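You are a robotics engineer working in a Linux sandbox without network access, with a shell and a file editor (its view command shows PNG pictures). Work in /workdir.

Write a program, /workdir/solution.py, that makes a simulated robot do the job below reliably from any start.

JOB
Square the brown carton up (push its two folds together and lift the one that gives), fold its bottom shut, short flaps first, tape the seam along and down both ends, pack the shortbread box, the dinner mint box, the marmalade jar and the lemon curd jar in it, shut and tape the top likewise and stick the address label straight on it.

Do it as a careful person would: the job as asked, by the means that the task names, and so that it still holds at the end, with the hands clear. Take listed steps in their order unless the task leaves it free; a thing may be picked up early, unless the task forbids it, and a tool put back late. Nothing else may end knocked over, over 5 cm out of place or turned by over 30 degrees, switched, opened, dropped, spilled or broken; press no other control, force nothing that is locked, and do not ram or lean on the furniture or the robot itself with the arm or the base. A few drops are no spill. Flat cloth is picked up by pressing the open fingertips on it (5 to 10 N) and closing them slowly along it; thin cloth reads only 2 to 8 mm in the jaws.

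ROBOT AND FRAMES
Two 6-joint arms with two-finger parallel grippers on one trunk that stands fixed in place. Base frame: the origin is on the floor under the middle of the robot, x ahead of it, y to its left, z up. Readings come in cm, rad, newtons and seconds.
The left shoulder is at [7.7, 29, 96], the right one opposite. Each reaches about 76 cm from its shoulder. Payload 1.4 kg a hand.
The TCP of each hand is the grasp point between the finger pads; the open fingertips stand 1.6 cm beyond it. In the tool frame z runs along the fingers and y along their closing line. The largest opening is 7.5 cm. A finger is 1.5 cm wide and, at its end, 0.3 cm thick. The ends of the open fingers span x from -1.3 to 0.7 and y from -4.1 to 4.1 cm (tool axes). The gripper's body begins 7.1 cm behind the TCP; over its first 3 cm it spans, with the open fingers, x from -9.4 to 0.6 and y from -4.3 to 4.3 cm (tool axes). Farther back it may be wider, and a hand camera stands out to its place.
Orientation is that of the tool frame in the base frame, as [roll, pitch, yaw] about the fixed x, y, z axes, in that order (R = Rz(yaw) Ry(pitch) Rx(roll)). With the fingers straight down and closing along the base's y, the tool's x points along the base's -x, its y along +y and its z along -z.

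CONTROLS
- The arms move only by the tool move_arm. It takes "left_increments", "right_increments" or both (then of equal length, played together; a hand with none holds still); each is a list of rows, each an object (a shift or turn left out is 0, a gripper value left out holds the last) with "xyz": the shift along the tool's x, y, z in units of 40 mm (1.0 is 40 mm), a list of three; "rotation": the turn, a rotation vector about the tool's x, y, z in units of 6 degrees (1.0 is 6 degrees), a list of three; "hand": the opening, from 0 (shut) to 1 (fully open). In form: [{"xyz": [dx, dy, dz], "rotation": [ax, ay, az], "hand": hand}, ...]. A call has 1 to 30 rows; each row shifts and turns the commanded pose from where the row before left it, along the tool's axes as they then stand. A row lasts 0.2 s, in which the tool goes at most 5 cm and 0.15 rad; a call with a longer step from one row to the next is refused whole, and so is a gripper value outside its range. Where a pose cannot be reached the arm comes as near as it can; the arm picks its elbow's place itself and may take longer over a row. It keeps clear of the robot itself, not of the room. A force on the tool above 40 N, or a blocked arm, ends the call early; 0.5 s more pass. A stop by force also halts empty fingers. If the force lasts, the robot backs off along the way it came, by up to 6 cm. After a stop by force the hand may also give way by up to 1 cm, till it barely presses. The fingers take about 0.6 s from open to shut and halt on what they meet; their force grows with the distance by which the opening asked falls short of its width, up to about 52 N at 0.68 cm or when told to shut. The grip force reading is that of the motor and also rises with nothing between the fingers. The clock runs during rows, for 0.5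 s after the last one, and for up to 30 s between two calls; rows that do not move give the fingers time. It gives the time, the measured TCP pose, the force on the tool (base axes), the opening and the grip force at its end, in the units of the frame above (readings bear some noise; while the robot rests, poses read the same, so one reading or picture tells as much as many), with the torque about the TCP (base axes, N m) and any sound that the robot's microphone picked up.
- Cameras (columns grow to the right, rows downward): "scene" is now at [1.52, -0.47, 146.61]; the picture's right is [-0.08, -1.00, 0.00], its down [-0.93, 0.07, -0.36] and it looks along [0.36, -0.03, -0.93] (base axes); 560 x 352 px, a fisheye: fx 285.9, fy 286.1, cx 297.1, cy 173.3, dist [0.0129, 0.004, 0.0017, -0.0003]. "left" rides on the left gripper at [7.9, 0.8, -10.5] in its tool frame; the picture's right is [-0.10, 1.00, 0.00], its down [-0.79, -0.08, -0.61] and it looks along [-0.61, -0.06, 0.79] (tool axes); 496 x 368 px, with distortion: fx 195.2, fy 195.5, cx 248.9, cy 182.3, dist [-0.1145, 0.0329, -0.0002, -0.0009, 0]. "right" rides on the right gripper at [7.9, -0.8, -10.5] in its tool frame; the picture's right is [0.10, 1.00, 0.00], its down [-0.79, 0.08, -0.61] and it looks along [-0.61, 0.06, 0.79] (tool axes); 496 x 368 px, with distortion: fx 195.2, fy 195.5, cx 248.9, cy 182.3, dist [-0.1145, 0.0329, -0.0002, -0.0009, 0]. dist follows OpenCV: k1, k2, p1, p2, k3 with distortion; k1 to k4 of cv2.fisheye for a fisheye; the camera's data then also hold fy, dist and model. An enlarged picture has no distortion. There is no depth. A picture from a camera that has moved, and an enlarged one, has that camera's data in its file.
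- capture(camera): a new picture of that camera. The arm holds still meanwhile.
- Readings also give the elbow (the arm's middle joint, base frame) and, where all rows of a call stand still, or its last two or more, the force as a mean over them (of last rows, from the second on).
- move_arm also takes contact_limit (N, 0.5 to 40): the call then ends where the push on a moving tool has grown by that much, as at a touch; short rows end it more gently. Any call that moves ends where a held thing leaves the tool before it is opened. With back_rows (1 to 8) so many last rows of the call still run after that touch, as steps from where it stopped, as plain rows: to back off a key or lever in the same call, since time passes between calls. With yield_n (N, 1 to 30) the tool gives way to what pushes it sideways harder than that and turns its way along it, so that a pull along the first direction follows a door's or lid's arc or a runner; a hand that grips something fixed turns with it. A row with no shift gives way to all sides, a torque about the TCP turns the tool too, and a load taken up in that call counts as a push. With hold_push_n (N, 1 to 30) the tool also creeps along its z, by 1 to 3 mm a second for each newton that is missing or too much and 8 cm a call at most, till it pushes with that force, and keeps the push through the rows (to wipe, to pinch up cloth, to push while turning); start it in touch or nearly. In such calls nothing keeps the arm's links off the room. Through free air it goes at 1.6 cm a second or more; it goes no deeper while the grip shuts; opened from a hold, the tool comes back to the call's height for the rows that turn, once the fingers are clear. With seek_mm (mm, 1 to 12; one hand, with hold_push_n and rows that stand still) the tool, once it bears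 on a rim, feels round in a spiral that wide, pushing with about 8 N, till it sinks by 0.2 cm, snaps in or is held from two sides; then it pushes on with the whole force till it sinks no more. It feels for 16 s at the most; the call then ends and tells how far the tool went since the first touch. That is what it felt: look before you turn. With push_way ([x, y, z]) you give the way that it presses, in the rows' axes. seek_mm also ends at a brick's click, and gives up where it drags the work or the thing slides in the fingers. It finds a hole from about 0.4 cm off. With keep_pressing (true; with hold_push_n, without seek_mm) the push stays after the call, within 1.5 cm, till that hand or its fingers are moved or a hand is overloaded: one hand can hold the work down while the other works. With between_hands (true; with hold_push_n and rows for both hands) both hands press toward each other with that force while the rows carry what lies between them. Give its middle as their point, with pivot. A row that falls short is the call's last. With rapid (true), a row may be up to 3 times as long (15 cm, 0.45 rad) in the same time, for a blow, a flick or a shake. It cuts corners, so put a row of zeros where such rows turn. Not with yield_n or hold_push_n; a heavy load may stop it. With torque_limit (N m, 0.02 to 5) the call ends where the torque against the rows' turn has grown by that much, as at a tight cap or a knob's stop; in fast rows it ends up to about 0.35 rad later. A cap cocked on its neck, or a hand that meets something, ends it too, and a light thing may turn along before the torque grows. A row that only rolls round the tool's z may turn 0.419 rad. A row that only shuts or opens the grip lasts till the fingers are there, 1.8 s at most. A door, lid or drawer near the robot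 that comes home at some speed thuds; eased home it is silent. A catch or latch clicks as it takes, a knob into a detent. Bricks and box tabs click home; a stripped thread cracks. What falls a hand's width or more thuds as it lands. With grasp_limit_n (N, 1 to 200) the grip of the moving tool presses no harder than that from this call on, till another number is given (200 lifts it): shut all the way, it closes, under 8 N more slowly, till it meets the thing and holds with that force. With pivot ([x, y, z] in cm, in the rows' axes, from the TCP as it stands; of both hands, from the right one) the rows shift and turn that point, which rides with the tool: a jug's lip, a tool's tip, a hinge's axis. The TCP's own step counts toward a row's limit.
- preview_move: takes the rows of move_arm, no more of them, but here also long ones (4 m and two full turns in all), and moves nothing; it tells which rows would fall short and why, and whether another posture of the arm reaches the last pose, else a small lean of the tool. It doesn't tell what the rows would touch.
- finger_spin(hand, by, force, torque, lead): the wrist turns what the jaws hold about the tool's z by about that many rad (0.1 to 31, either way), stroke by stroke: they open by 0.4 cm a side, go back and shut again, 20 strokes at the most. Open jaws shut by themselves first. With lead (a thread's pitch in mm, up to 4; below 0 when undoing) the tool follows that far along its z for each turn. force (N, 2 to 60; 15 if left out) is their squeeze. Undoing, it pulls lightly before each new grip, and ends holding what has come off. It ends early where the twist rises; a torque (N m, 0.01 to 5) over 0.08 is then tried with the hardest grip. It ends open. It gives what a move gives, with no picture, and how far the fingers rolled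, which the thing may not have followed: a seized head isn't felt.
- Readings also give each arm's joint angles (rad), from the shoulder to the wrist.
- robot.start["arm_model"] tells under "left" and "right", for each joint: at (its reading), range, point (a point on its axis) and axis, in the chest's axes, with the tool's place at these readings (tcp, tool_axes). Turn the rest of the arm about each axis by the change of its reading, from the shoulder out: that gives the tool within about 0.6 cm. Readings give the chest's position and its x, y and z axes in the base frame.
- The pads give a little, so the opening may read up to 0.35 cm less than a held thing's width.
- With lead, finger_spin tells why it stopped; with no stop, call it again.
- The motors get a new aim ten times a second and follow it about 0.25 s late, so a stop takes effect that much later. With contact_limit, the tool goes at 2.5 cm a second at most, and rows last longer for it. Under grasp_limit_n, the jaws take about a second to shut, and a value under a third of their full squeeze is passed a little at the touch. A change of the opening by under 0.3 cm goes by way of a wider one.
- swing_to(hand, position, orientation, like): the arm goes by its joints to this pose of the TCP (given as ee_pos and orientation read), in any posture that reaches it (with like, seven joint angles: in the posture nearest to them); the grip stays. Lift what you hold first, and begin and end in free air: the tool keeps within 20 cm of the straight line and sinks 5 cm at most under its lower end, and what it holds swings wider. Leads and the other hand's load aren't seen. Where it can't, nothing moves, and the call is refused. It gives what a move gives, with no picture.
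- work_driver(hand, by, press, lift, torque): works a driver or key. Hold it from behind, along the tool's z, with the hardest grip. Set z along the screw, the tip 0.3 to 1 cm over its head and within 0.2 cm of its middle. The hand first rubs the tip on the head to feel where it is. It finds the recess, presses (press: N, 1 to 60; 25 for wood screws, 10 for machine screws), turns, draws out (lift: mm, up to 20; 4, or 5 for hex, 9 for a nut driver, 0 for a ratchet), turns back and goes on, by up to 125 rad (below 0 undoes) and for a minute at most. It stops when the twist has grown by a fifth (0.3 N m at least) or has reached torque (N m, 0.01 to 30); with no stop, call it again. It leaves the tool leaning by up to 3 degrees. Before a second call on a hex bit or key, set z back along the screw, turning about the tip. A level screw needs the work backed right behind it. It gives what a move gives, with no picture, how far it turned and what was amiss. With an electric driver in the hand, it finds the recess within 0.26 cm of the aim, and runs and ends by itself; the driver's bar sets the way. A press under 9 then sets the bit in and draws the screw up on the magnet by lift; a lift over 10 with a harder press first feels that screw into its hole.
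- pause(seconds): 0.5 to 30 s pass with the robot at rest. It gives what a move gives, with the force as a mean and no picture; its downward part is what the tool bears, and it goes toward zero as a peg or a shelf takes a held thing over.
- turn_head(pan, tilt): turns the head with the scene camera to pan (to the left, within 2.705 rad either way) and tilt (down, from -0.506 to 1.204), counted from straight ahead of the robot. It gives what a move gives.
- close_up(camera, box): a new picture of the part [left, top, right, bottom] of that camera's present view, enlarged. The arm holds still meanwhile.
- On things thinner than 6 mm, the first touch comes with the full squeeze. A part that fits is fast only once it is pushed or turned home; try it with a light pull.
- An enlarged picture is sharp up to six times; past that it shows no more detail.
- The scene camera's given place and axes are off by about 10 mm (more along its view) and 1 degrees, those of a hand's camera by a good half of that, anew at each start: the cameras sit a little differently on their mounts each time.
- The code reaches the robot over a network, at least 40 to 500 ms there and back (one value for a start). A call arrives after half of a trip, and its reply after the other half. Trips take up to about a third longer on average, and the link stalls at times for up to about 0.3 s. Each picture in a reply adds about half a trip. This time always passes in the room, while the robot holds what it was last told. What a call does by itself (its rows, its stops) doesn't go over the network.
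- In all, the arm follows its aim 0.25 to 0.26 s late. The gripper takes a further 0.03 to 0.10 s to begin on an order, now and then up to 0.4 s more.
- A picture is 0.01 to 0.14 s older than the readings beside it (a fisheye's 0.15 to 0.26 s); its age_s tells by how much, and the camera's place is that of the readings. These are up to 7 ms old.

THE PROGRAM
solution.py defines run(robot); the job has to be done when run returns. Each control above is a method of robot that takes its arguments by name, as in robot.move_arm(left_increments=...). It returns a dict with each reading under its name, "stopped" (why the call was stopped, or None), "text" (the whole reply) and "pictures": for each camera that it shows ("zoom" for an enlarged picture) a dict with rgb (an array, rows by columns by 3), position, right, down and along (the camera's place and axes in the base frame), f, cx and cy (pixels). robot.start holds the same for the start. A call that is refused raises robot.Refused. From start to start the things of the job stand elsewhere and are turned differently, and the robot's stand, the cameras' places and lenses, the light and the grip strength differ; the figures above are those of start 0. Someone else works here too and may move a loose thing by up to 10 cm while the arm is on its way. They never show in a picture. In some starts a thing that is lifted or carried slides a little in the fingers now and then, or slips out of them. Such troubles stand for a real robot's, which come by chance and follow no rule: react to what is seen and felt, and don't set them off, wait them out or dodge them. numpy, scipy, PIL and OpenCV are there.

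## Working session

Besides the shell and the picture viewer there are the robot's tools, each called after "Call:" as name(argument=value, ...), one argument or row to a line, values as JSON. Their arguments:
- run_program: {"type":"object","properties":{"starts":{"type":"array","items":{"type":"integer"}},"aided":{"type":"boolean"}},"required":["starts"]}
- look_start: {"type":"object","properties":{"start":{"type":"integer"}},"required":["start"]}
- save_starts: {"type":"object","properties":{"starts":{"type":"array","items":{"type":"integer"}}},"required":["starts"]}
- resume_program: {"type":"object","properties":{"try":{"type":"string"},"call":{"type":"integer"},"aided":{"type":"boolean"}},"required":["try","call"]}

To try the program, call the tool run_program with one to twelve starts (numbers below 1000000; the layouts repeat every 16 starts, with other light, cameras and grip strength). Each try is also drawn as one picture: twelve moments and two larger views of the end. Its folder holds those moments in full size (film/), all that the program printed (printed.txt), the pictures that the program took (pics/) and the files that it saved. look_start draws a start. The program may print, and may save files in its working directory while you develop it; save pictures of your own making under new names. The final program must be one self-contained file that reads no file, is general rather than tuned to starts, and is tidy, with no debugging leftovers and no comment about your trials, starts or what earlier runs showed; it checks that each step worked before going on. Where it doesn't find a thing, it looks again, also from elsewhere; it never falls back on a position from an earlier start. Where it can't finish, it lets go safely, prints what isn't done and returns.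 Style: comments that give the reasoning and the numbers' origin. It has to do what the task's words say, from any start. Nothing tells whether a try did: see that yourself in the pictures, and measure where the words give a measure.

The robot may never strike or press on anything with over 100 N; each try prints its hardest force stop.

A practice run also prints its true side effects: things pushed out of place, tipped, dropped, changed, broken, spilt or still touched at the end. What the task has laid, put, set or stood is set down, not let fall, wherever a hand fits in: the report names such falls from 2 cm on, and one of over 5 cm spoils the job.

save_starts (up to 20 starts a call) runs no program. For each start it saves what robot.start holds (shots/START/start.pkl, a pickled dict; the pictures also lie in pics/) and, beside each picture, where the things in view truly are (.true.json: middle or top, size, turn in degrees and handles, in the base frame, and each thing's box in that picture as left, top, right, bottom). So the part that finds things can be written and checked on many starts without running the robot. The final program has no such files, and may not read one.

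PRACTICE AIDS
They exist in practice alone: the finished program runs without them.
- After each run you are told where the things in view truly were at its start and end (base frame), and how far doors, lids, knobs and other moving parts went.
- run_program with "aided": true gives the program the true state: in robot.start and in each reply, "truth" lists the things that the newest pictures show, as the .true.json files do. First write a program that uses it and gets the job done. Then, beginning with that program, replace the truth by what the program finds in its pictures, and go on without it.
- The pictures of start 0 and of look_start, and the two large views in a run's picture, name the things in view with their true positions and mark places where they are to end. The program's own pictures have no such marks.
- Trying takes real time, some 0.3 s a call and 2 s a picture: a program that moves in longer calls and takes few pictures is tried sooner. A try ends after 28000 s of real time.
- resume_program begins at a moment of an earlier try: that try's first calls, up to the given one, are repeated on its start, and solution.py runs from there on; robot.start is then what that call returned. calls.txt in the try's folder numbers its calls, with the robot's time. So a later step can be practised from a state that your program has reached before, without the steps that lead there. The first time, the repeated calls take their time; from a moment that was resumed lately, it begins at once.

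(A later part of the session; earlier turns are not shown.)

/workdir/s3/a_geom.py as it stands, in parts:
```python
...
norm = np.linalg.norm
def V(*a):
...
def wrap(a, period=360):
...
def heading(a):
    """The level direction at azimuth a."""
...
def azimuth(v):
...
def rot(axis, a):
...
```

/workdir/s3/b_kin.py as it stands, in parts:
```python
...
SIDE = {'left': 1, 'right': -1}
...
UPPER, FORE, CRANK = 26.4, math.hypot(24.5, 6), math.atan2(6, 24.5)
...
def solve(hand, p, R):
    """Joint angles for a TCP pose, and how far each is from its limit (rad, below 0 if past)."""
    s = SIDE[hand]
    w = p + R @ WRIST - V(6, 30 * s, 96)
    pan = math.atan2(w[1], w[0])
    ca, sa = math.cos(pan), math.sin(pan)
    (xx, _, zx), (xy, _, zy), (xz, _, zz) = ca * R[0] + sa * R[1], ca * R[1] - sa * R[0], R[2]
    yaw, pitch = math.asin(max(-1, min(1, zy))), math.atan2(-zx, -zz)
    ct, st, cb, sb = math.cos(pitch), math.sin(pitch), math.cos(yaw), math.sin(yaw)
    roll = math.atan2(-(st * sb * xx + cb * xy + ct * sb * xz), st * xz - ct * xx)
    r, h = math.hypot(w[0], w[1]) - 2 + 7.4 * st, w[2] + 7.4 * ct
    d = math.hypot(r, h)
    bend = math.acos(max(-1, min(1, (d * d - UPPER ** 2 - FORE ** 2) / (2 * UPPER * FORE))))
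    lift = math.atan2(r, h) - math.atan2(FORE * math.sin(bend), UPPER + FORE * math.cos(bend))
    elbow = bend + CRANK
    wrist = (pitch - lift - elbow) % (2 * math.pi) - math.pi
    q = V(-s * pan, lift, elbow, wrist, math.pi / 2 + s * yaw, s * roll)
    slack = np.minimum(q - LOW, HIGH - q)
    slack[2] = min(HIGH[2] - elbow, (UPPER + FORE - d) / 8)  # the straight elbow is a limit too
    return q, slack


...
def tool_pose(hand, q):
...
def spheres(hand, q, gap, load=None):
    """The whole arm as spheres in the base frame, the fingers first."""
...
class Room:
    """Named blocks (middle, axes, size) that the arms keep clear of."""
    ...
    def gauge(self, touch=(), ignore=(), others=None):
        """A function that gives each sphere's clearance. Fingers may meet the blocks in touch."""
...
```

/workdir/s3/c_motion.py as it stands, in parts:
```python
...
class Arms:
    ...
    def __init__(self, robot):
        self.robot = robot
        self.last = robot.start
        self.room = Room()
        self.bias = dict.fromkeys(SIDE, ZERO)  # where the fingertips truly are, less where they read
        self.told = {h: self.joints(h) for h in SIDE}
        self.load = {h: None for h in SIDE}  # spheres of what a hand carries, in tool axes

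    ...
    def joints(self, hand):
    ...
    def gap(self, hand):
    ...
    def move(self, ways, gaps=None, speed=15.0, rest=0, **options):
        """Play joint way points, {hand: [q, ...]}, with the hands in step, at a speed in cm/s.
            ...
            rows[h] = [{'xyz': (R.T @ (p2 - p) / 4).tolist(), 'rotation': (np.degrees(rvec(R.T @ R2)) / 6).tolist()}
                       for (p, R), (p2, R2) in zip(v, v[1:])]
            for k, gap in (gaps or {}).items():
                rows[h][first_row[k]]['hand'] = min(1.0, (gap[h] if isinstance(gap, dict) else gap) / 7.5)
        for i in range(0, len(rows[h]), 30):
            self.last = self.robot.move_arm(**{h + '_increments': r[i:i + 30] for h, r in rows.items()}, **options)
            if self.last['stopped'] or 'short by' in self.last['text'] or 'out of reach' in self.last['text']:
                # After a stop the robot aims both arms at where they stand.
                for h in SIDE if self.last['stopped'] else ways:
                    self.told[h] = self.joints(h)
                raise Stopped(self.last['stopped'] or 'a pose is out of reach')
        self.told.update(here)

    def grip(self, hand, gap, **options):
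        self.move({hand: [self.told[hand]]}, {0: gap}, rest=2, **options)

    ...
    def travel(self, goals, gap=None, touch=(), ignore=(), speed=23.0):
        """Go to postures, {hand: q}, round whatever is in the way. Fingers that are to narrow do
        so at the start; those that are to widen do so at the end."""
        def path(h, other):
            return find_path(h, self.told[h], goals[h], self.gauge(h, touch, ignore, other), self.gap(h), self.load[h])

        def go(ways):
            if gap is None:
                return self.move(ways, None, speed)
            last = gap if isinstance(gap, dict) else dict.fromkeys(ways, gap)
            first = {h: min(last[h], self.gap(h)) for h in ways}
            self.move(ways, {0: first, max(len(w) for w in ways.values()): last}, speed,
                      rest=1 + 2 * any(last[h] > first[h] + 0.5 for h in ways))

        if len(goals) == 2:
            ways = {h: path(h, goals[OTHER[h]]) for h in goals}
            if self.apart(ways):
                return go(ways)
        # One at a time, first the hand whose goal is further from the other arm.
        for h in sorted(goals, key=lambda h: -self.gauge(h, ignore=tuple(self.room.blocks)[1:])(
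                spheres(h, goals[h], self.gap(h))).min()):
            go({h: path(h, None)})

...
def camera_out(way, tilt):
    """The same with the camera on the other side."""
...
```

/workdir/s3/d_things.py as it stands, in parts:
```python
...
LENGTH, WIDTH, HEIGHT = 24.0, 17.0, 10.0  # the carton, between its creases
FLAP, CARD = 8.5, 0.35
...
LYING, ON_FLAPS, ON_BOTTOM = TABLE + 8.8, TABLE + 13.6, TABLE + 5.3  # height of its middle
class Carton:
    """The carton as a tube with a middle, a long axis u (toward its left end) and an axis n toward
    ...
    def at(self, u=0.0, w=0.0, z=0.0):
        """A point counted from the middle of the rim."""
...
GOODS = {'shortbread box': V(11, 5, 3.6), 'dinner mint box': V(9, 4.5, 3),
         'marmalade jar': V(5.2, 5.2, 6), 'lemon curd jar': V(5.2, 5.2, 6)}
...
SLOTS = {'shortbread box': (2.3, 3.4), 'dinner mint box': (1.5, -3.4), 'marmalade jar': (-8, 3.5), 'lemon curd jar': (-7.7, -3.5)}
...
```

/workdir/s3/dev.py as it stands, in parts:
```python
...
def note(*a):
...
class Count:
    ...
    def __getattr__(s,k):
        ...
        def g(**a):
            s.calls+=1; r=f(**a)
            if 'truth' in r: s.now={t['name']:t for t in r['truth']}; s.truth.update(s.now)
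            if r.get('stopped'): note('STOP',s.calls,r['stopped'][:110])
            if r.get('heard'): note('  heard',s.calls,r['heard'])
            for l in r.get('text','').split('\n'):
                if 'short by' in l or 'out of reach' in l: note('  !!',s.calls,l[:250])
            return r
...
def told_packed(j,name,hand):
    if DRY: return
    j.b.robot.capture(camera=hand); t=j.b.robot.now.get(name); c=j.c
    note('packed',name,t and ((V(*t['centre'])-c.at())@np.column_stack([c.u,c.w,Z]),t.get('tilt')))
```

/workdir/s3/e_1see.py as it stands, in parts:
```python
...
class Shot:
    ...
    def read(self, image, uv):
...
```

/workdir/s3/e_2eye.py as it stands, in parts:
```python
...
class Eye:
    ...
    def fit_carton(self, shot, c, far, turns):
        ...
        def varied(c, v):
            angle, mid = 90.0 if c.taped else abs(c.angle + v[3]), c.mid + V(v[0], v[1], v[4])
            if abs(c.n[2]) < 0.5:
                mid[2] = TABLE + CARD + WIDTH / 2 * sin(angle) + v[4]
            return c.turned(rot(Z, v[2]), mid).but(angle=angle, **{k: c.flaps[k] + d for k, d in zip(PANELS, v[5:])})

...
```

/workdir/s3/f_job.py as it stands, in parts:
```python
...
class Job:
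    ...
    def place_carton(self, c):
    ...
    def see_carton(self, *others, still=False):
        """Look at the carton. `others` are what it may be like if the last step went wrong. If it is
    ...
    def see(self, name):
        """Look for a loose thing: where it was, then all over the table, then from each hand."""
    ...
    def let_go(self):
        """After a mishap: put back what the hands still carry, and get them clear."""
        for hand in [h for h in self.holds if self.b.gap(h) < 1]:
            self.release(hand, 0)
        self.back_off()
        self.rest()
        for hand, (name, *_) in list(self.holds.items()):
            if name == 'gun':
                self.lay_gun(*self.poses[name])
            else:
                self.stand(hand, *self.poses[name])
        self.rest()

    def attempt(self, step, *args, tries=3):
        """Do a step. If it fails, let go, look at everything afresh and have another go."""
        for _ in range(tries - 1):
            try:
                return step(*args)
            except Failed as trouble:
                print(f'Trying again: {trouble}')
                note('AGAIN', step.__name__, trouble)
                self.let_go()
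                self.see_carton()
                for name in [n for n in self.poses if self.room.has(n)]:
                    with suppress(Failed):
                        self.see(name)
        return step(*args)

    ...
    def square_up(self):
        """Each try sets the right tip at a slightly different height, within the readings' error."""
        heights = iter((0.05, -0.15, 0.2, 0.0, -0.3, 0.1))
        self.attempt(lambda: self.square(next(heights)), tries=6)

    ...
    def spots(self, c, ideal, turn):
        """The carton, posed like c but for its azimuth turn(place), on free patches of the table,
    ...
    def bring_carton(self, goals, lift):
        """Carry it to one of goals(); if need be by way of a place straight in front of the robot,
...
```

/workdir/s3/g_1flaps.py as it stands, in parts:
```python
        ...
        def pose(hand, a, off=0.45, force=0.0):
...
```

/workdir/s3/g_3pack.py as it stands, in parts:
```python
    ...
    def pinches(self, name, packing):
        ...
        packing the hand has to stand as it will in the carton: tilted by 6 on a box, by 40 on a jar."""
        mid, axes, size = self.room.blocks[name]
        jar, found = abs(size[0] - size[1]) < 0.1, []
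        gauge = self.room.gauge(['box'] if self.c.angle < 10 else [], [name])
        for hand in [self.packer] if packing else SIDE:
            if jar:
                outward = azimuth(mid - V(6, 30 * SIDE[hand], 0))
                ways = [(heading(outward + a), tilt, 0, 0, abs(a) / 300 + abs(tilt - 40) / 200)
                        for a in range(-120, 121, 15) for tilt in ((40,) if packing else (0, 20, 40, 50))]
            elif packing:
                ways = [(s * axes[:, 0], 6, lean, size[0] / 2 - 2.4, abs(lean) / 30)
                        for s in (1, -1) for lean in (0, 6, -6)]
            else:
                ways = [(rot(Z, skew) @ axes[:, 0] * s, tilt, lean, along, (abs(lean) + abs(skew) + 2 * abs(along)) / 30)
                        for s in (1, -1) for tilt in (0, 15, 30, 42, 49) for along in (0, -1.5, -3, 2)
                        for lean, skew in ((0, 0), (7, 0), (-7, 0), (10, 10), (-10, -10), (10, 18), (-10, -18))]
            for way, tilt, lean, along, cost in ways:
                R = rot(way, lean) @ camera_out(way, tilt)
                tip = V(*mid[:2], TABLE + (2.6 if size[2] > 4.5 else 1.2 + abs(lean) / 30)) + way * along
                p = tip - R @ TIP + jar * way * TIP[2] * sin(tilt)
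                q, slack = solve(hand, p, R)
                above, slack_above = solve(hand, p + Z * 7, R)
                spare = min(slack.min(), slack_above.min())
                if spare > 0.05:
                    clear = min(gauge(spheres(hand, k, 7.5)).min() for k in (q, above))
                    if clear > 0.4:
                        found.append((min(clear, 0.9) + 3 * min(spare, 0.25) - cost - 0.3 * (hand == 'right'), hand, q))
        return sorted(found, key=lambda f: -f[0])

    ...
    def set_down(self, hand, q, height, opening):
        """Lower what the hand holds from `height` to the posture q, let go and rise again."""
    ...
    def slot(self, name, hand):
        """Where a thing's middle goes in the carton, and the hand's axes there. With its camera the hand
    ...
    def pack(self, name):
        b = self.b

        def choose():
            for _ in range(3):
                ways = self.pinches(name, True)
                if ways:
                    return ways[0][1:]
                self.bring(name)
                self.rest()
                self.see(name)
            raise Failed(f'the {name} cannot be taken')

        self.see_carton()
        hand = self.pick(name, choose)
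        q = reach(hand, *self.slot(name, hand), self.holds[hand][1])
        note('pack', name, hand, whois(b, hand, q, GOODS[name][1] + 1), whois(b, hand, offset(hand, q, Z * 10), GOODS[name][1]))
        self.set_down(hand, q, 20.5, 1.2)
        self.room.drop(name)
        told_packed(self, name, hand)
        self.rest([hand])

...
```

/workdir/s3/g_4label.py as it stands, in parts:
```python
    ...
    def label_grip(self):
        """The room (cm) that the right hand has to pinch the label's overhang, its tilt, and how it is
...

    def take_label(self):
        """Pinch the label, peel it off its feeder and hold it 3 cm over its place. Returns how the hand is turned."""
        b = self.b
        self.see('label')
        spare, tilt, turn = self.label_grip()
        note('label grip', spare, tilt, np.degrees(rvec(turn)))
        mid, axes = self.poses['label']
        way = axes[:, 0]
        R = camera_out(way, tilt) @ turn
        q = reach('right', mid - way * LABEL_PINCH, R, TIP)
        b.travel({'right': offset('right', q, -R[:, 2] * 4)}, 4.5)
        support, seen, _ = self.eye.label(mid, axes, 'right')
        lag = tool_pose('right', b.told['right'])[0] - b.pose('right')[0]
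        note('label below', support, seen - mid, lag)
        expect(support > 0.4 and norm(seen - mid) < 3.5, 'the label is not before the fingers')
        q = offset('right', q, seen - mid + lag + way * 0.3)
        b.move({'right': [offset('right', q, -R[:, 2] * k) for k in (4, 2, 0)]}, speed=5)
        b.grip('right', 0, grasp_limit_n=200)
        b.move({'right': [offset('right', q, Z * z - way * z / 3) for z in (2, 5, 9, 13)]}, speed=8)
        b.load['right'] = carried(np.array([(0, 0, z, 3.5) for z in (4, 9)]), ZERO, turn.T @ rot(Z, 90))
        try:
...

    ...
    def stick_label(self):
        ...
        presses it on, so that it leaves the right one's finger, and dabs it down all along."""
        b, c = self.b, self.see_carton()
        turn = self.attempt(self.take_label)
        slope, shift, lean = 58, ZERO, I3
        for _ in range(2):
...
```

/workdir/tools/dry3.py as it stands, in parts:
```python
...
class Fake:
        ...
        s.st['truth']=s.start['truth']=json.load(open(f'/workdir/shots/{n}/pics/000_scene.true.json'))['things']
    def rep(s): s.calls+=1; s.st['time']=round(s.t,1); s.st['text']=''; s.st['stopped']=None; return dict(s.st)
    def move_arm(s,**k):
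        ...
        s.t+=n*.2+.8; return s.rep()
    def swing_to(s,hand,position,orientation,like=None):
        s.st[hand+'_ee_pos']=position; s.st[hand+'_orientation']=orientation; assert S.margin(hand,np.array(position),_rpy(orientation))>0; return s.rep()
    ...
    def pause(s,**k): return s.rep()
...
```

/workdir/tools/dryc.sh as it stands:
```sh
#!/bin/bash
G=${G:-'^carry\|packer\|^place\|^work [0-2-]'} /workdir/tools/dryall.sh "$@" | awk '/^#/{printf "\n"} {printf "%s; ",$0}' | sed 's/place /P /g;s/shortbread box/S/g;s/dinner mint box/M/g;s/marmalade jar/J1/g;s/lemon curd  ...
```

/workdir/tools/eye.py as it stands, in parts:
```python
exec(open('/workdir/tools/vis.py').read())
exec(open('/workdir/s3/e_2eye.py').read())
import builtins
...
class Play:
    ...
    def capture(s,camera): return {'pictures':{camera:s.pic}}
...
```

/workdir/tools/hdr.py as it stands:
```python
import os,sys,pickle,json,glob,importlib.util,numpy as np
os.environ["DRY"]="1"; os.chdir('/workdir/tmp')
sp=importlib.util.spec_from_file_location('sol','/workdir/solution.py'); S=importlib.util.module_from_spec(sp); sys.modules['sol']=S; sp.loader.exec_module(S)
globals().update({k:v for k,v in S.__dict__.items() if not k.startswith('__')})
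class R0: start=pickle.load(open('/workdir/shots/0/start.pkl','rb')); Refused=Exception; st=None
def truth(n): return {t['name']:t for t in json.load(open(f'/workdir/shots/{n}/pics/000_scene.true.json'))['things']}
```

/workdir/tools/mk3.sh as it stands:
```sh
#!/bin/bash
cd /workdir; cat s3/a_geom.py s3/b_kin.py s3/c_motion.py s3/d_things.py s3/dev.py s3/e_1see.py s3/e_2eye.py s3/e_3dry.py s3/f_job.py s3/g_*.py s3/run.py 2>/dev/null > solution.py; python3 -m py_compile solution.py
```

```bash
cd /workdir; cat > tools/ed.py <<'E'
import os,re
os.chdir('/workdir/s3')
F={'a':'a_geom.py','b':'b_kin.py','c':'c_motion.py','d':'d_things.py','dev':'dev.py','see':'e_1see.py','eye':'e_2eye.py','dry':'e_3dry.py','f':'f_job.py','flaps':'g_1flaps.py','tape':'g_2tape.py','pack':'g_3pack.py','label':'g_4label.py','run':'run.py'}
def sub(f,a,b,n=1):
    f=F[f]; s=open(f).read(); assert a in s,(f,a); open(f,'w').write(s.replace(a,b) if n==0 else s.replace(a,b,n))
def cut(f,a,b,new):
    f=F[f]; s=open(f).read(); i=s.index(a); j=s.index(b,i) if b else len(s); open(f,'w').write(s[:i]+new+s[j:])
E
python3 - <<'E'
exec(open('/workdir/tools/ed.py').read())
sub('b',"(UPPER + FORE - d) / 8)  # the straight elbow is a limit too","(UPPER + FORE - d) / 16)  # near straight, the elbow reads large false forces")
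sub('eye',"abs(c.angle + v[3])","max(2, c.angle + v[3])")
sub('f',"(0.05, -0.15, 0.2, 0.0, -0.3, 0.1)","(0.0, -0.2, 0.15, -0.1, -0.35, 0.05)")
sub('c',"        self.load = {h","        self.adrift = set()  # hands whose command is in doubt since a stop\n        self.load = {h")
sub('c',"""                for h in SIDE if self.last['stopped'] else ways:
                    self.told[h] = self.joints(h)
""","""                for h in SIDE if self.last['stopped'] else ways:
                    self.told[h] = self.joints(h)
                    self.adrift.add(h)
""")
sub('c','''    def grip(self''','''    def anchor(self, hand):
        """Rows are relative, so in free air after a stop the hand is told its pose outright."""
        p, R = tool_pose(hand, self.told[hand])
        angles = [math.atan2(R[2, 1], R[2, 2]), -math.asin(R[2, 0]), math.atan2(R[1, 0], R[0, 0])]
        with suppress(self.robot.Refused):
            self.last = self.robot.swing_to(hand=hand, position=(p - self.bias[hand]).tolist(), orientation=angles,
                                            like=np.insert(self.told[hand], 2, 0).tolist())
            self.adrift.discard(hand)
        note('anchor', hand, self.pose(hand)[0] - p, self.adrift)

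    def grip(self''')
cut('c',"        def go(ways):","        if len(goals) == 2:",'''        def go(ways):
            if gap is None:
                self.move(ways, None, speed)
            else:
                last = gap if isinstance(gap, dict) else dict.fromkeys(ways, gap)
                narrow = {h: min(last[h], self.gap(h)) for h in ways}
                self.move(ways, {0: narrow, max(len(w) for w in ways.values()): last}, speed,
                          rest=1 + 2 * any(last[h] > narrow[h] + 0.5 for h in ways))
            for h in self.adrift & set(ways):
                self.anchor(h)

''')
sub('f','''        for hand in [h for h in self.holds if''','''        self.b.last = self.b.robot.pause(seconds=1.5)  # fingers that have lost their hold take a second to shut
        for hand in [h for h in self.holds if''')
sub('dev',"if r.get('heard')","if k=='move_arm' and max(norm(r[h+'_force']) for h in SIDE)>27: note('  force',s.calls,[V(*r[h+'_force']).round() for h in SIDE])\n            if r.get('heard')")
E
sed -i "s/    def swing_to(s,hand,position,orientation,like=None):/    def swing_to(s,hand,position,orientation,like=None):\n        return s.rep()/" tools/dry3.py; sed -i "s/s.st\['text'\]='';/s.st['text']='';/" tools/dry3.py
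tools/mk3.sh; W=70 G='^carry\|packer\|^work [0-2-]\|FAILED\|CRASH\|AGAIN\|^label grip\|Error\|^place' tools/dryc.sh $(seq 0 15) | sed 's/label grip/L/;s/\[11.8 -11.8 89.4\]//'
```

```text
#0 dry ok 665 s 276 calls; P S left 4.33 [65.5 14] [37 26.5]; P M left 2.84 [66.2 -5.2] [55 26.5]; c [40 -8] 0.15 Tp; c [44 -16] 125 0.18 Tp; c [44 -8] 0.17 Tp; c [40 -10] 0.09 Tp; packer right -0.1 0.75; P S left 7.48 [37 26.5] [40 11.5]; P M left 7.24 [55 26.5] [37 14]; P J1 left 8.18 [49.9 34.3] [37 24]; P J2 left 8.22 [41.6 35.6] [37 24]; c [44 -16] 125 0.18 Tp; L -1.67 68 ; AGAIN take_label no free way for the right arm; label grip -1.67 68 [11.8 -11.8 89.4]; AGAIN take_label no free way for the right arm; label grip -1.67 68 [11.8 -11.8 89.4]; FAILED no free way for the right arm; 
#1 dry ok 666 s 259 calls; P J1 left 7.52 [28 18] [30 24.1]; P S left 6.85 [52 7.8] [45 19.1]; c [36 -2] 94 0.06 pT; c [38 -2] 0.16 pT; work 1.48 20; c [38 -4] 135 0.07 Tp; c [38 -8] 0.08 Tp; c [36 -10] 0.08 Tp; packer left 0.05 0.85; work 0.68 29; c [36 -4] 94 0.18 Tp; c [38 2] 141 0.16 pp; L 0.74 48 ; 
#2 dry ok 649 s 251 calls; P J1 left 7.6 [31.3 9.2] [30 16.5]; c [46 -14] 0.12 Tp; c [40 -16] 124 0.18 Tp; c [38 -8] 0.12 pT; c [32 -4] 0.09 pT; packer left 0.5 0.86; P M left 5.58 [51 4.6] [51 19]; work 1.7 60; c [40 -20] 120 0.18 Tp; L 1.38 48 ; 
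#3 dry ok 686 s 270 calls; c [38 -8] 0.16 Tp; c [40 -16] 124 0.18 Tp; c [40 -16] 0.15 Tp; c [46 -6] 0.07 Tp; packer right -0.16 0.3; P S left 6.94 [39.6 16] [32 16.6]; P M left 5.76 [63.6 9.5] [38 14.1]; P J1 left 7.58 [58.4 21] [32 16.6]; P J2 left 8.25 [40.1 25.6] [38 24.1]; c [40 -16] 124 0.18 Tp; L 1.65 48 ; 
#4 dry ok 697 s 270 calls; P M right 4.48 [56.4 -5.9] [48 14.1]; c [40 -8] 0.09 Tp; c [40 -14] 126 0.18 Tp; c [36 -10] 0.15 Tp; c [36 -16] 0.08 Tp; packer right -0.27 0.84; P S left 6.69 [37.1 20.9] [36 9.1]; P M left 7.34 [48 14.1] [36 9.1]; P J1 left 7.81 [45.8 24.8] [39 24.1]; work 1.69 60; c [36 -16] 122 0.18 Tp; L 0.7 48 ; 
#5 dry ok 691 s 262 calls; P M right 5.08 [59.6 -24.6] [33 21.5]; c [38 -10] 0.16 Tp; c [40 -16] 124 0.18 Tp; c [40 -18] 0.16 Tp; c [38 -18] 0.06 Tp; packer right -0.44 0.85; P S left 5.28 [57 5.1] [33 1.5]; P M left 6.01 [33 21.5] [30 1.5]; work 2.42 60; c [40 -8] 132 0.18 Tp; L 2.45 58 ; 
#6 dry ok 697 s 279 calls; P J2 left 7.83 [50.6 20.5] [44 26.5]; P M left 4.02 [62.2 9.3] [38 36.5]; c [38 -8] 0.14 Tp; c [40 -16] 124 0.18 Tp; c [40 -8] 0.17 Tp; c [42 -10] 0.09 Tp; packer right -0.18 0.65; P S left 5.59 [60.8 22.1] [38 11.5]; P M left 7.27 [38 36.5] [35 11.5]; P J2 left 8.24 [44 26.5] [38 24]; work 1.9 50; c [40 -14] 126 0.18 Tp; L -0.72 48 ; 
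#7 dry ok 669 s 255 calls; P M left 8.04 [57.5 5.3] [42 26.5]; c [38 -8] 0.16 Tp; c [40 -16] 124 0.18 TT; c [38 -8] 0.18 TT; c [34 -6] 0.09 pT; packer left 0.32 0.84; P S left 7.37 [55 19] [51 16.5]; work 1.86 60; c [40 -18] 122 0.18 Tp; L 1.38 48 ; 
#8 dry ok 643 s 248 calls; P S left 7.52 [44.1 5.9] [51 24.1]; c [42 -6] 0.15 Tp; c [40 -14] 126 0.18 Tp; c [36 -10] 0.12 Tp; c [32 -8] 0.07 Tp; packer left 0.29 0.84; P M left 6.92 [61.3 3] [48 14.1]; work 1.69 60; c [34 -16] 121 0.16 pp; L 2.5 48 [0 0 90]; 
#9 dry ok 679 s 270 calls; P M left 6.8 [67.1 5.6] [52 29.1]; c [40 -8] 0.15 Tp; c [44 -16] 125 0.18 Tp; c [44 -8] 0.17 Tp; c [42 -14] 0.09 Tp; packer right -0.37 0.75; P S left 6.9 [63.1 19] [43 9.1]; P M left 7.14 [52 29.1] [37 9.1]; P J1 left 7.5 [39.3 28.6] [46 19.1]; c [44 -16] 125 0.18 Tp; L 0.86 48 ; 
#10 dry ok 637 s 244 calls; P M left 8.11 [42 9.6] [41 24]; c [38 -8] 0.16 Tp; c [40 -16] 124 0.18 TT; c [40 -8] 0.15 Tp; c [34 -4] 0.09 TT; packer left 0.42 0.79; c [40 -16] 124 0.18 Tp; L 1.38 48 ; 
#11 dry ok 647 s 244 calls; P M right 3.28 [55 -18.7] [48 19]; c [38 -8] 0.12 Tp; c [40 -16] 123 0.18 TT; c [38 -8] 0.16 pT; c [34 -6] 0.09 pT; packer left 0.32 0.84; work 1.84 60; c [38 -16] 123 0.18 Tp; L 1.38 48 ; 
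#12 dry ok 392 s 161 calls; P M right 4.5 [69.6 -26.2] [37 21.5]; c [40 -12] 0.17 Tp; c [44 -16] 125 0.18 Tp; c [44 -12] 0.15 Tp; c [44 -12] 0.06 TT; packer right -0.35 0.61; P S left 4.87 [58 8.3] [34 9]; P M left 5.29 [37 21.5] [37 14]; AGAIN pack the J1 cannot be stood anywhere better; AGAIN pack the J1 cannot be stood anywhere better; FAILED the J1 cannot be stood anywhere better; 
#13 dry ok 727 s 290 calls; P S left 7.2 [48.6 15.2] [53 24.1]; P M left 5.4 [65.8 -5] [32 24.1]; c [38 -8] 0.14 Tp; c [40 -16] 124 0.18 Tp; c [40 -8] 0.17 Tp; c [42 -10] 0.09 Tp; packer right -0.18 0.65; P S left 6.88 [53 24.1] [41 11.6]; P M left 7.48 [32 24.1] [32 16.6]; P J1 left 7.8 [62.7 18.8] [38 16.6]; P J2 left 8.25 [41 27.8] [38 24.1]; c [40 -16] 124 0.18 Tp; L 0.4 48 ; 
#14 dry ok 35 s 25 calls; P J2 left 8.22 [42 14.7] [37 24]; P S left 7.26 [55.4 18.1] [52 24]; AGAIN <lambda> the M cannot be stood anywhere better; AGAIN <lambda> the M cannot be stood anywhere better; AGAIN <lambda> the M cannot be stood anywhere better; AGAIN <lambda> the M cannot be stood anywhere better; AGAIN <lambda> the M cannot be stood anywhere better; FAILED the M cannot be stood anywhere better; 
#15 dry ok 663 s 252 calls; c [38 -12] 0.16 Tp; c [40 -16] 124 0.18 TT; c [38 -12] 0.17 Tp; c [34 -12] 0.09 Tp; packer left 0.01 0.82; P S left 6.97 [30.9 7.8] [42 26.5]; P M right 6.16 [61.8 6.4] [45 24]; work 2.69 60; c [40 -16] 124 0.18 Tp; L 1.38 48 ; 
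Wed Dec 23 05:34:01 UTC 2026
```

```bash
cd /workdir; cat > tmp/f2.py <<'E'
exec(open('/workdir/tools/hdr.py').read())
for n in range(16):
    T=truth(n); s=''
    for g in GOODS:
        c=V(*T[g]['centre']); r=[norm(c[:2]-(6,30*k)) for k in(1,-1)]; h=int(np.argmin(r)); a=wrap(T[g]['yaw']-azimuth(c-V(6,30*(1,-1)[h],0)),180)
        s+=f" {g[0]}({c[0]:.0f},{c[1]:.0f}) r{min(r):.0f}{'LR'[h]}"+(f' {a:.0f}' if 'box' in g else '')
    d=T.get('microwave timer dial',T.get('microwave power dial'))['centre']; l=T['address label']
    print(n,'front',round(d[0]-28),'side',round(d[1]-105.6),s,'label',l['centre'][:2],l['yaw']+90)
def spare(c,hand='left'):
    w=9
    for name,(u,ww) in SLOTS.items():
        size=GOODS[name]; R=rot(c.u,math.copysign(8,-ww))@camera_out(-SIDE[hand]*c.u,40 if 'jar' in name else 6); p=c.at(u*SIDE[hand],ww,CARD+.3+size[2]/2-HEIGHT)-SIDE[hand]*c.u*(0 if 'jar' in name else 3)
        w=min(w,*(solve(hand,p+Z*z,R)[1].min() for z in(0,10,20.5)))
    return w
for psi in (88,105,125,140):
    print('psi',psi,'rows y=8..-12; cols x=30..46')
    for y in range(8,-13,-4): print(y,' '.join(f'{spare(Carton(V(x,y,ON_BOTTOM),heading(psi),Z,taped=True)):5.2f}' for x in range(30,47,2)))
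E
python3 tmp/f2.py
```

```text
0 front 30 side -59  s(66,14) r62L -70 d(66,-5) r65R -86 m(50,34) r44L l(42,36) r36L label [68.5, -23.5] 0.0
1 front 15 side -59  s(52,8) r51L 35 d(54,29) r48L -77 m(28,18) r25L l(40,28) r34L label [52.8, -22.5] -7.0
2 front 20 side -69  s(48,17) r44L -64 d(51,5) r52L 11 m(31,9) r33L l(39,24) r34L label [59.4, -34.4] 16.0
3 front 25 side -64  s(40,16) r36L 21 d(64,10) r61L -50 m(58,21) r53L l(40,26) r34L label [67.1, -29.1] 6.0
4 front 15 side -64  s(37,21) r32L -62 d(56,-6) r56R 47 m(46,25) r40L l(29,21) r24L label [58.9, -28.2] 5.0
5 front 20 side -74  s(57,5) r57L -38 d(60,-25) r54R -78 m(32,11) r32L l(46,8) r46L label [58.1, -38.3] -13.0
6 front 25 side -59  s(61,22) r55L 72 d(62,9) r60L 84 m(33,25) r27L l(51,20) r46L label [63.5, -23.5] 0.0
7 front 20 side -69  s(55,19) r50L 29 d(58,5) r57L 11 m(31,12) r30L l(28,23) r23L label [61.4, -34.0] 25.0
8 front 20 side -69  s(44,6) r45L 13 d(61,3) r62L -45 m(28,12) r28L l(38,23) r33L label [56.0, -30.7] -3.0
9 front 30 side -59  s(63,19) r58L -30 d(67,6) r66L 13 m(39,29) r33L l(35,21) r30L label [73.9, -23.4] -14.0
10 front 25 side -69  s(29,18) r26L -54 d(42,10) r41L -21 m(54,21) r49L l(53,10) r51L label [64.0, -31.9] 0.0
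11 front 20 side -69  s(26,15) r24L -58 d(55,-19) r50R 7 m(50,9) r49L l(38,19) r34L label [61.2, -34.6] 2.0
12 front 30 side -74  s(58,8) r56L -39 d(70,-26) r64R 2 m(69,3) r68L l(44,6) r45L label [67.6, -37.8] -12.0
13 front 25 side -64  s(49,15) r45L 61 d(66,-5) r65R -34 m(63,19) r58L l(41,28) r35L label [63.5, -28.5] 0.0
14 front 30 side -69  s(55,18) r51L 34 d(62,4) r61L -78 m(69,22) r64L l(42,15) r39L label [68.1, -33.0] 10.0
15 front 20 side -69  s(31,8) r33L 25 d(62,6) r61L 89 m(58,18) r53L l(30,21) r26L label [64.2, -31.6] -2.0
psi 88 rows y=8..-12; cols x=30..46
8  0.19  0.17  0.14  0.10  0.06  0.01 -0.06 -0.15 -0.37
4  0.16  0.13  0.09  0.04 -0.01 -0.08 -0.19 -0.34 -0.33
0  0.10  0.06  0.01 -0.06 -0.15 -0.33 -0.32 -0.31 -0.30
-4 -0.01 -0.07 -0.18 -0.30 -0.30 -0.29 -0.29 -0.34 -0.42
-8 -0.28 -0.27 -0.27 -0.27 -0.28 -0.35 -0.43 -0.50 -0.58
-12 -0.24 -0.28 -0.34 -0.40 -0.46 -0.53 -0.60 -0.67 -0.75
psi 105 rows y=8..-12; cols x=30..46
8  0.23  0.20  0.17  0.13  0.09  0.03 -0.04 -0.16 -0.31
4  0.20  0.16  0.12  0.07  0.01 -0.07 -0.27 -0.29 -0.28
0  0.13  0.09  0.03 -0.04 -0.17 -0.27 -0.26 -0.26 -0.31
-4  0.02 -0.06 -0.26 -0.25 -0.24 -0.24 -0.29 -0.37 -0.46
-8 -0.23 -0.22 -0.22 -0.24 -0.31 -0.38 -0.46 -0.53 -0.61
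-12 -0.25 -0.31 -0.36 -0.43 -0.49 -0.56 -0.63 -0.70 -0.78
psi 125 rows y=8..-12; cols x=30..46
8  0.28  0.25  0.22  0.18  0.13  0.07 -0.02 -0.20 -0.25
4  0.24  0.21  0.16  0.11  0.05 -0.05 -0.24 -0.23 -0.22
0  0.18  0.13  0.07 -0.01 -0.22 -0.21 -0.20 -0.25 -0.34
-4  0.06 -0.03 -0.20 -0.19 -0.19 -0.24 -0.32 -0.40 -0.48
-8 -0.20 -0.19 -0.19 -0.26 -0.33 -0.40 -0.48 -0.56 -0.64
-12 -0.25 -0.31 -0.37 -0.44 -0.50 -0.57 -0.65 -0.72 -0.80
psi 140 rows y=8..-12; cols x=30..46
8  0.30  0.28  0.25  0.21  0.16  0.10  0.01 -0.22 -0.20
4  0.25  0.22  0.19  0.15  0.08 -0.03 -0.20 -0.19 -0.22
0  0.17  0.14  0.09  0.02 -0.19 -0.20 -0.18 -0.26 -0.35
-4  0.05 -0.01 -0.17 -0.21 -0.20 -0.24 -0.32 -0.40 -0.49
-8 -0.24 -0.23 -0.21 -0.25 -0.33 -0.40 -0.48 -0.56 -0.64
-12 -0.24 -0.30 -0.37 -0.43 -0.50 -0.57 -0.65 -0.72 -0.80
```

```bash
cd /workdir; python3 - <<'E'
exec(open('/workdir/tools/ed.py').read())
sub('pack',"for tilt in ((40,) if packing else (0, 20, 40, 50))]","for tilt in ((40,) if packing else (0, 20, 40, 50, 58))]")
sub('pack',"""for lean, skew in ((0, 0), (7, 0), (-7, 0), (10, 10), (-10, -10), (10, 18), (-10, -18))]""","""for lean, skew in [(0, 0)] + [k * V(*a) for k in (1, -1) for a in ((7, 0), (10, 10), (10, 18), (12, 27))]]""")
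sub('pack',"TABLE + (2.6 if size[2] > 4.5 else 1.2 + abs(lean) / 30))","TABLE + (3.6 if jar else 1.2 + abs(lean) / 30))")
sub('pack',"if spare > 0.05:","if spare > 0.035:")
sub('label',"    def take_label(self):",'''    def clear_feeder(self):
        """The carton is higher than the feeder. If it leaves the hand no room there, slide it aside."""
        was, room, options = self.c, self.label_grip()[0], []
        if room < 0.9:
            for c in self.spots(was, was.mid[:2], work_turn)[:160:3]:
                self.place_carton(c)
                options.append((min(self.label_grip()[0], 1.3), c))
            self.place_carton(was)
            good = max([k for k, _ in options] + [room])
            if good > room + 0.4:
                self.bring_carton(lambda: [c for k, c in options if k > good - 0.2], 0)
                self.rest()

    def take_label(self):''')
sub('label',"        self.see('label')\n","        self.see('label')\n        self.clear_feeder()\n")
sub('label',"""        b, c = self.b, self.see_carton()
        turn = self.attempt(self.take_label)
""","""        self.see_carton()
        turn = self.attempt(self.take_label)
        b, c = self.b, self.c
""")
sub('dev',"    if DRY: return\n    j.b.robot.capture(camera=hand); t=","    if DRY:\n        c=j.c; j.packed=getattr(j,'packed',{}); j.packed[name]=(j.slot(name,hand)[0],c.axes,GOODS[name]); return\n    j.b.robot.capture(camera=hand); t=")
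sub('pack',"        self.set_down(hand, q, 20.5, 1.2)\n","        told_inside(self, hand, q, name)\n        self.set_down(hand, q, 20.5, 1.2)\n")
open('dev.py','a').write('''def told_inside(j,hand,q,name):
    if getattr(j,'packed',None):
        r=Room(); r.blocks=j.packed; d=r.gauge()(spheres(hand,q,GOODS[name][1]+1.2)); note('inside',name,d.min(),d.argmin())
''')
E
tools/mk3.sh; W=70 G='packer\|^work [0-2-]\|FAILED\|CRASH\|AGAIN\|^label grip\|Error\|^place\|^inside\|^carry' tools/dryc.sh 0 6 12 14 1 13| sed 's/label grip/L/;s/\[11.8 -11.8 89.4\]//'
```

```text
#0 dry ok 731 s 294 calls; P S left 4.33 [65.5 14] [37 26.5]; P M left 3.22 [66.2 -5.2] [55 26.5]; c [40 -8] 0.15 Tp; c [44 -16] 125 0.18 Tp; c [44 -8] 0.17 Tp; c [40 -10] 0.09 Tp; packer right -0.1 0.75; P S left 7.48 [37 26.5] [40 11.5]; P M left 7.24 [55 26.5] [37 14]; inside M -0.12 20; P J1 left 8.22 [49.9 34.3] [37 24]; inside J1 2.55 56; P J2 left 8.22 [41.6 35.6] [37 24]; inside J2 -0.41 20; c [44 -16] 125 0.18 Tp; c [46 2] 144 0.12 Tp; L 2.03 48 [23.5 -23.5]; 
#6 dry ok 707 s 283 calls; P J2 left 7.83 [50.6 20.5] [44 26.5]; P M left 4.02 [62.2 9.3] [38 36.5]; c [38 -8] 0.14 Tp; c [40 -16] 124 0.18 Tp; c [40 -8] 0.17 Tp; c [42 -10] 0.09 Tp; packer right -0.18 0.65; P S left 5.59 [60.8 22.1] [38 11.5]; P M left 7.41 [38 36.5] [32 11.5]; inside M -0.14 20; inside J1 2.55 56; P J2 left 8.24 [44 26.5] [38 24]; inside J2 -0.41 20; work 1.9 50; c [40 -14] 126 0.18 Tp; c [42 -6] 134 0.18 Tp; L 1.38 48 ; 
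#12 dry ok 726 s 285 calls; P M right 4.5 [69.6 -26.2] [37 21.5]; c [40 -12] 0.17 Tp; c [44 -16] 125 0.18 Tp; c [44 -12] 0.15 Tp; c [44 -12] 0.06 TT; packer right -0.35 0.61; P S left 4.87 [58 8.3] [34 9]; P M left 5.29 [37 21.5] [37 14]; inside M -0.12 20; P J1 left 7.54 [68.9 3.4] [37 21.5]; inside J1 2.55 56; P J2 left 7.8 [44.4 5.9] [37 21.5]; inside J2 -0.41 20; c [44 -22] 119 0.18 Tp; c [44 -12] 129 0.18 Tp; L 2.5 58 ; 
#14 dry ok 673 s 268 calls; P J2 left 8.22 [42 14.7] [37 24]; P S left 7.26 [55.4 18.1] [52 24]; P M left -3.36 [61.7 4] [61 16.5]; c [40 -8] 0.14 Tp; c [44 -16] 125 0.18 Tp; c [44 -8] 0.17 Tp; c [40 2] 0.09 pT; packer left 0.45 0.27; P M left 4.71 [61 16.5] [49 24]; inside M -0.14 4; inside J1 2.55 56; inside J2 -0.41 4; c [44 -16] 125 0.18 Tp; L 1.39 48 ; 
#1 dry ok 681 s 264 calls; P J1 left 7.52 [28 18] [30 24.1]; P S left 6.85 [52 7.8] [45 19.1]; c [36 -2] 94 0.06 pT; c [38 -2] 0.16 pT; work 1.48 20; c [38 -4] 135 0.07 Tp; c [38 -8] 0.08 Tp; c [36 -10] 0.08 Tp; packer left 0.05 0.85; inside M -0.13 4; inside J1 2.55 56; inside J2 -0.41 4; work 0.68 29; c [36 -4] 94 0.18 Tp; c [38 2] 141 0.16 pp; c [34 -4] 133 0.16 pp; L 2.15 48 [0 0 90]; 
#13 dry ok 737 s 294 calls; P S left 7.2 [48.6 15.2] [53 24.1]; P M left 5.4 [65.8 -5] [32 24.1]; c [38 -8] 0.14 Tp; c [40 -16] 124 0.18 Tp; c [40 -8] 0.17 Tp; c [42 -10] 0.09 Tp; packer right -0.18 0.65; P S left 6.88 [53 24.1] [41 11.6]; P M left 7.48 [32 24.1] [32 16.6]; inside M -0.14 20; P J1 left 7.8 [62.7 18.8] [38 16.6]; inside J1 2.55 56; P J2 left 8.25 [41 27.8] [38 24.1]; inside J2 -0.41 20; c [40 -16] 124 0.18 Tp; c [40 -12] 128 0.18 Tp; L 1.38 48 ; 
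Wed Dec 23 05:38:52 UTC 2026
```

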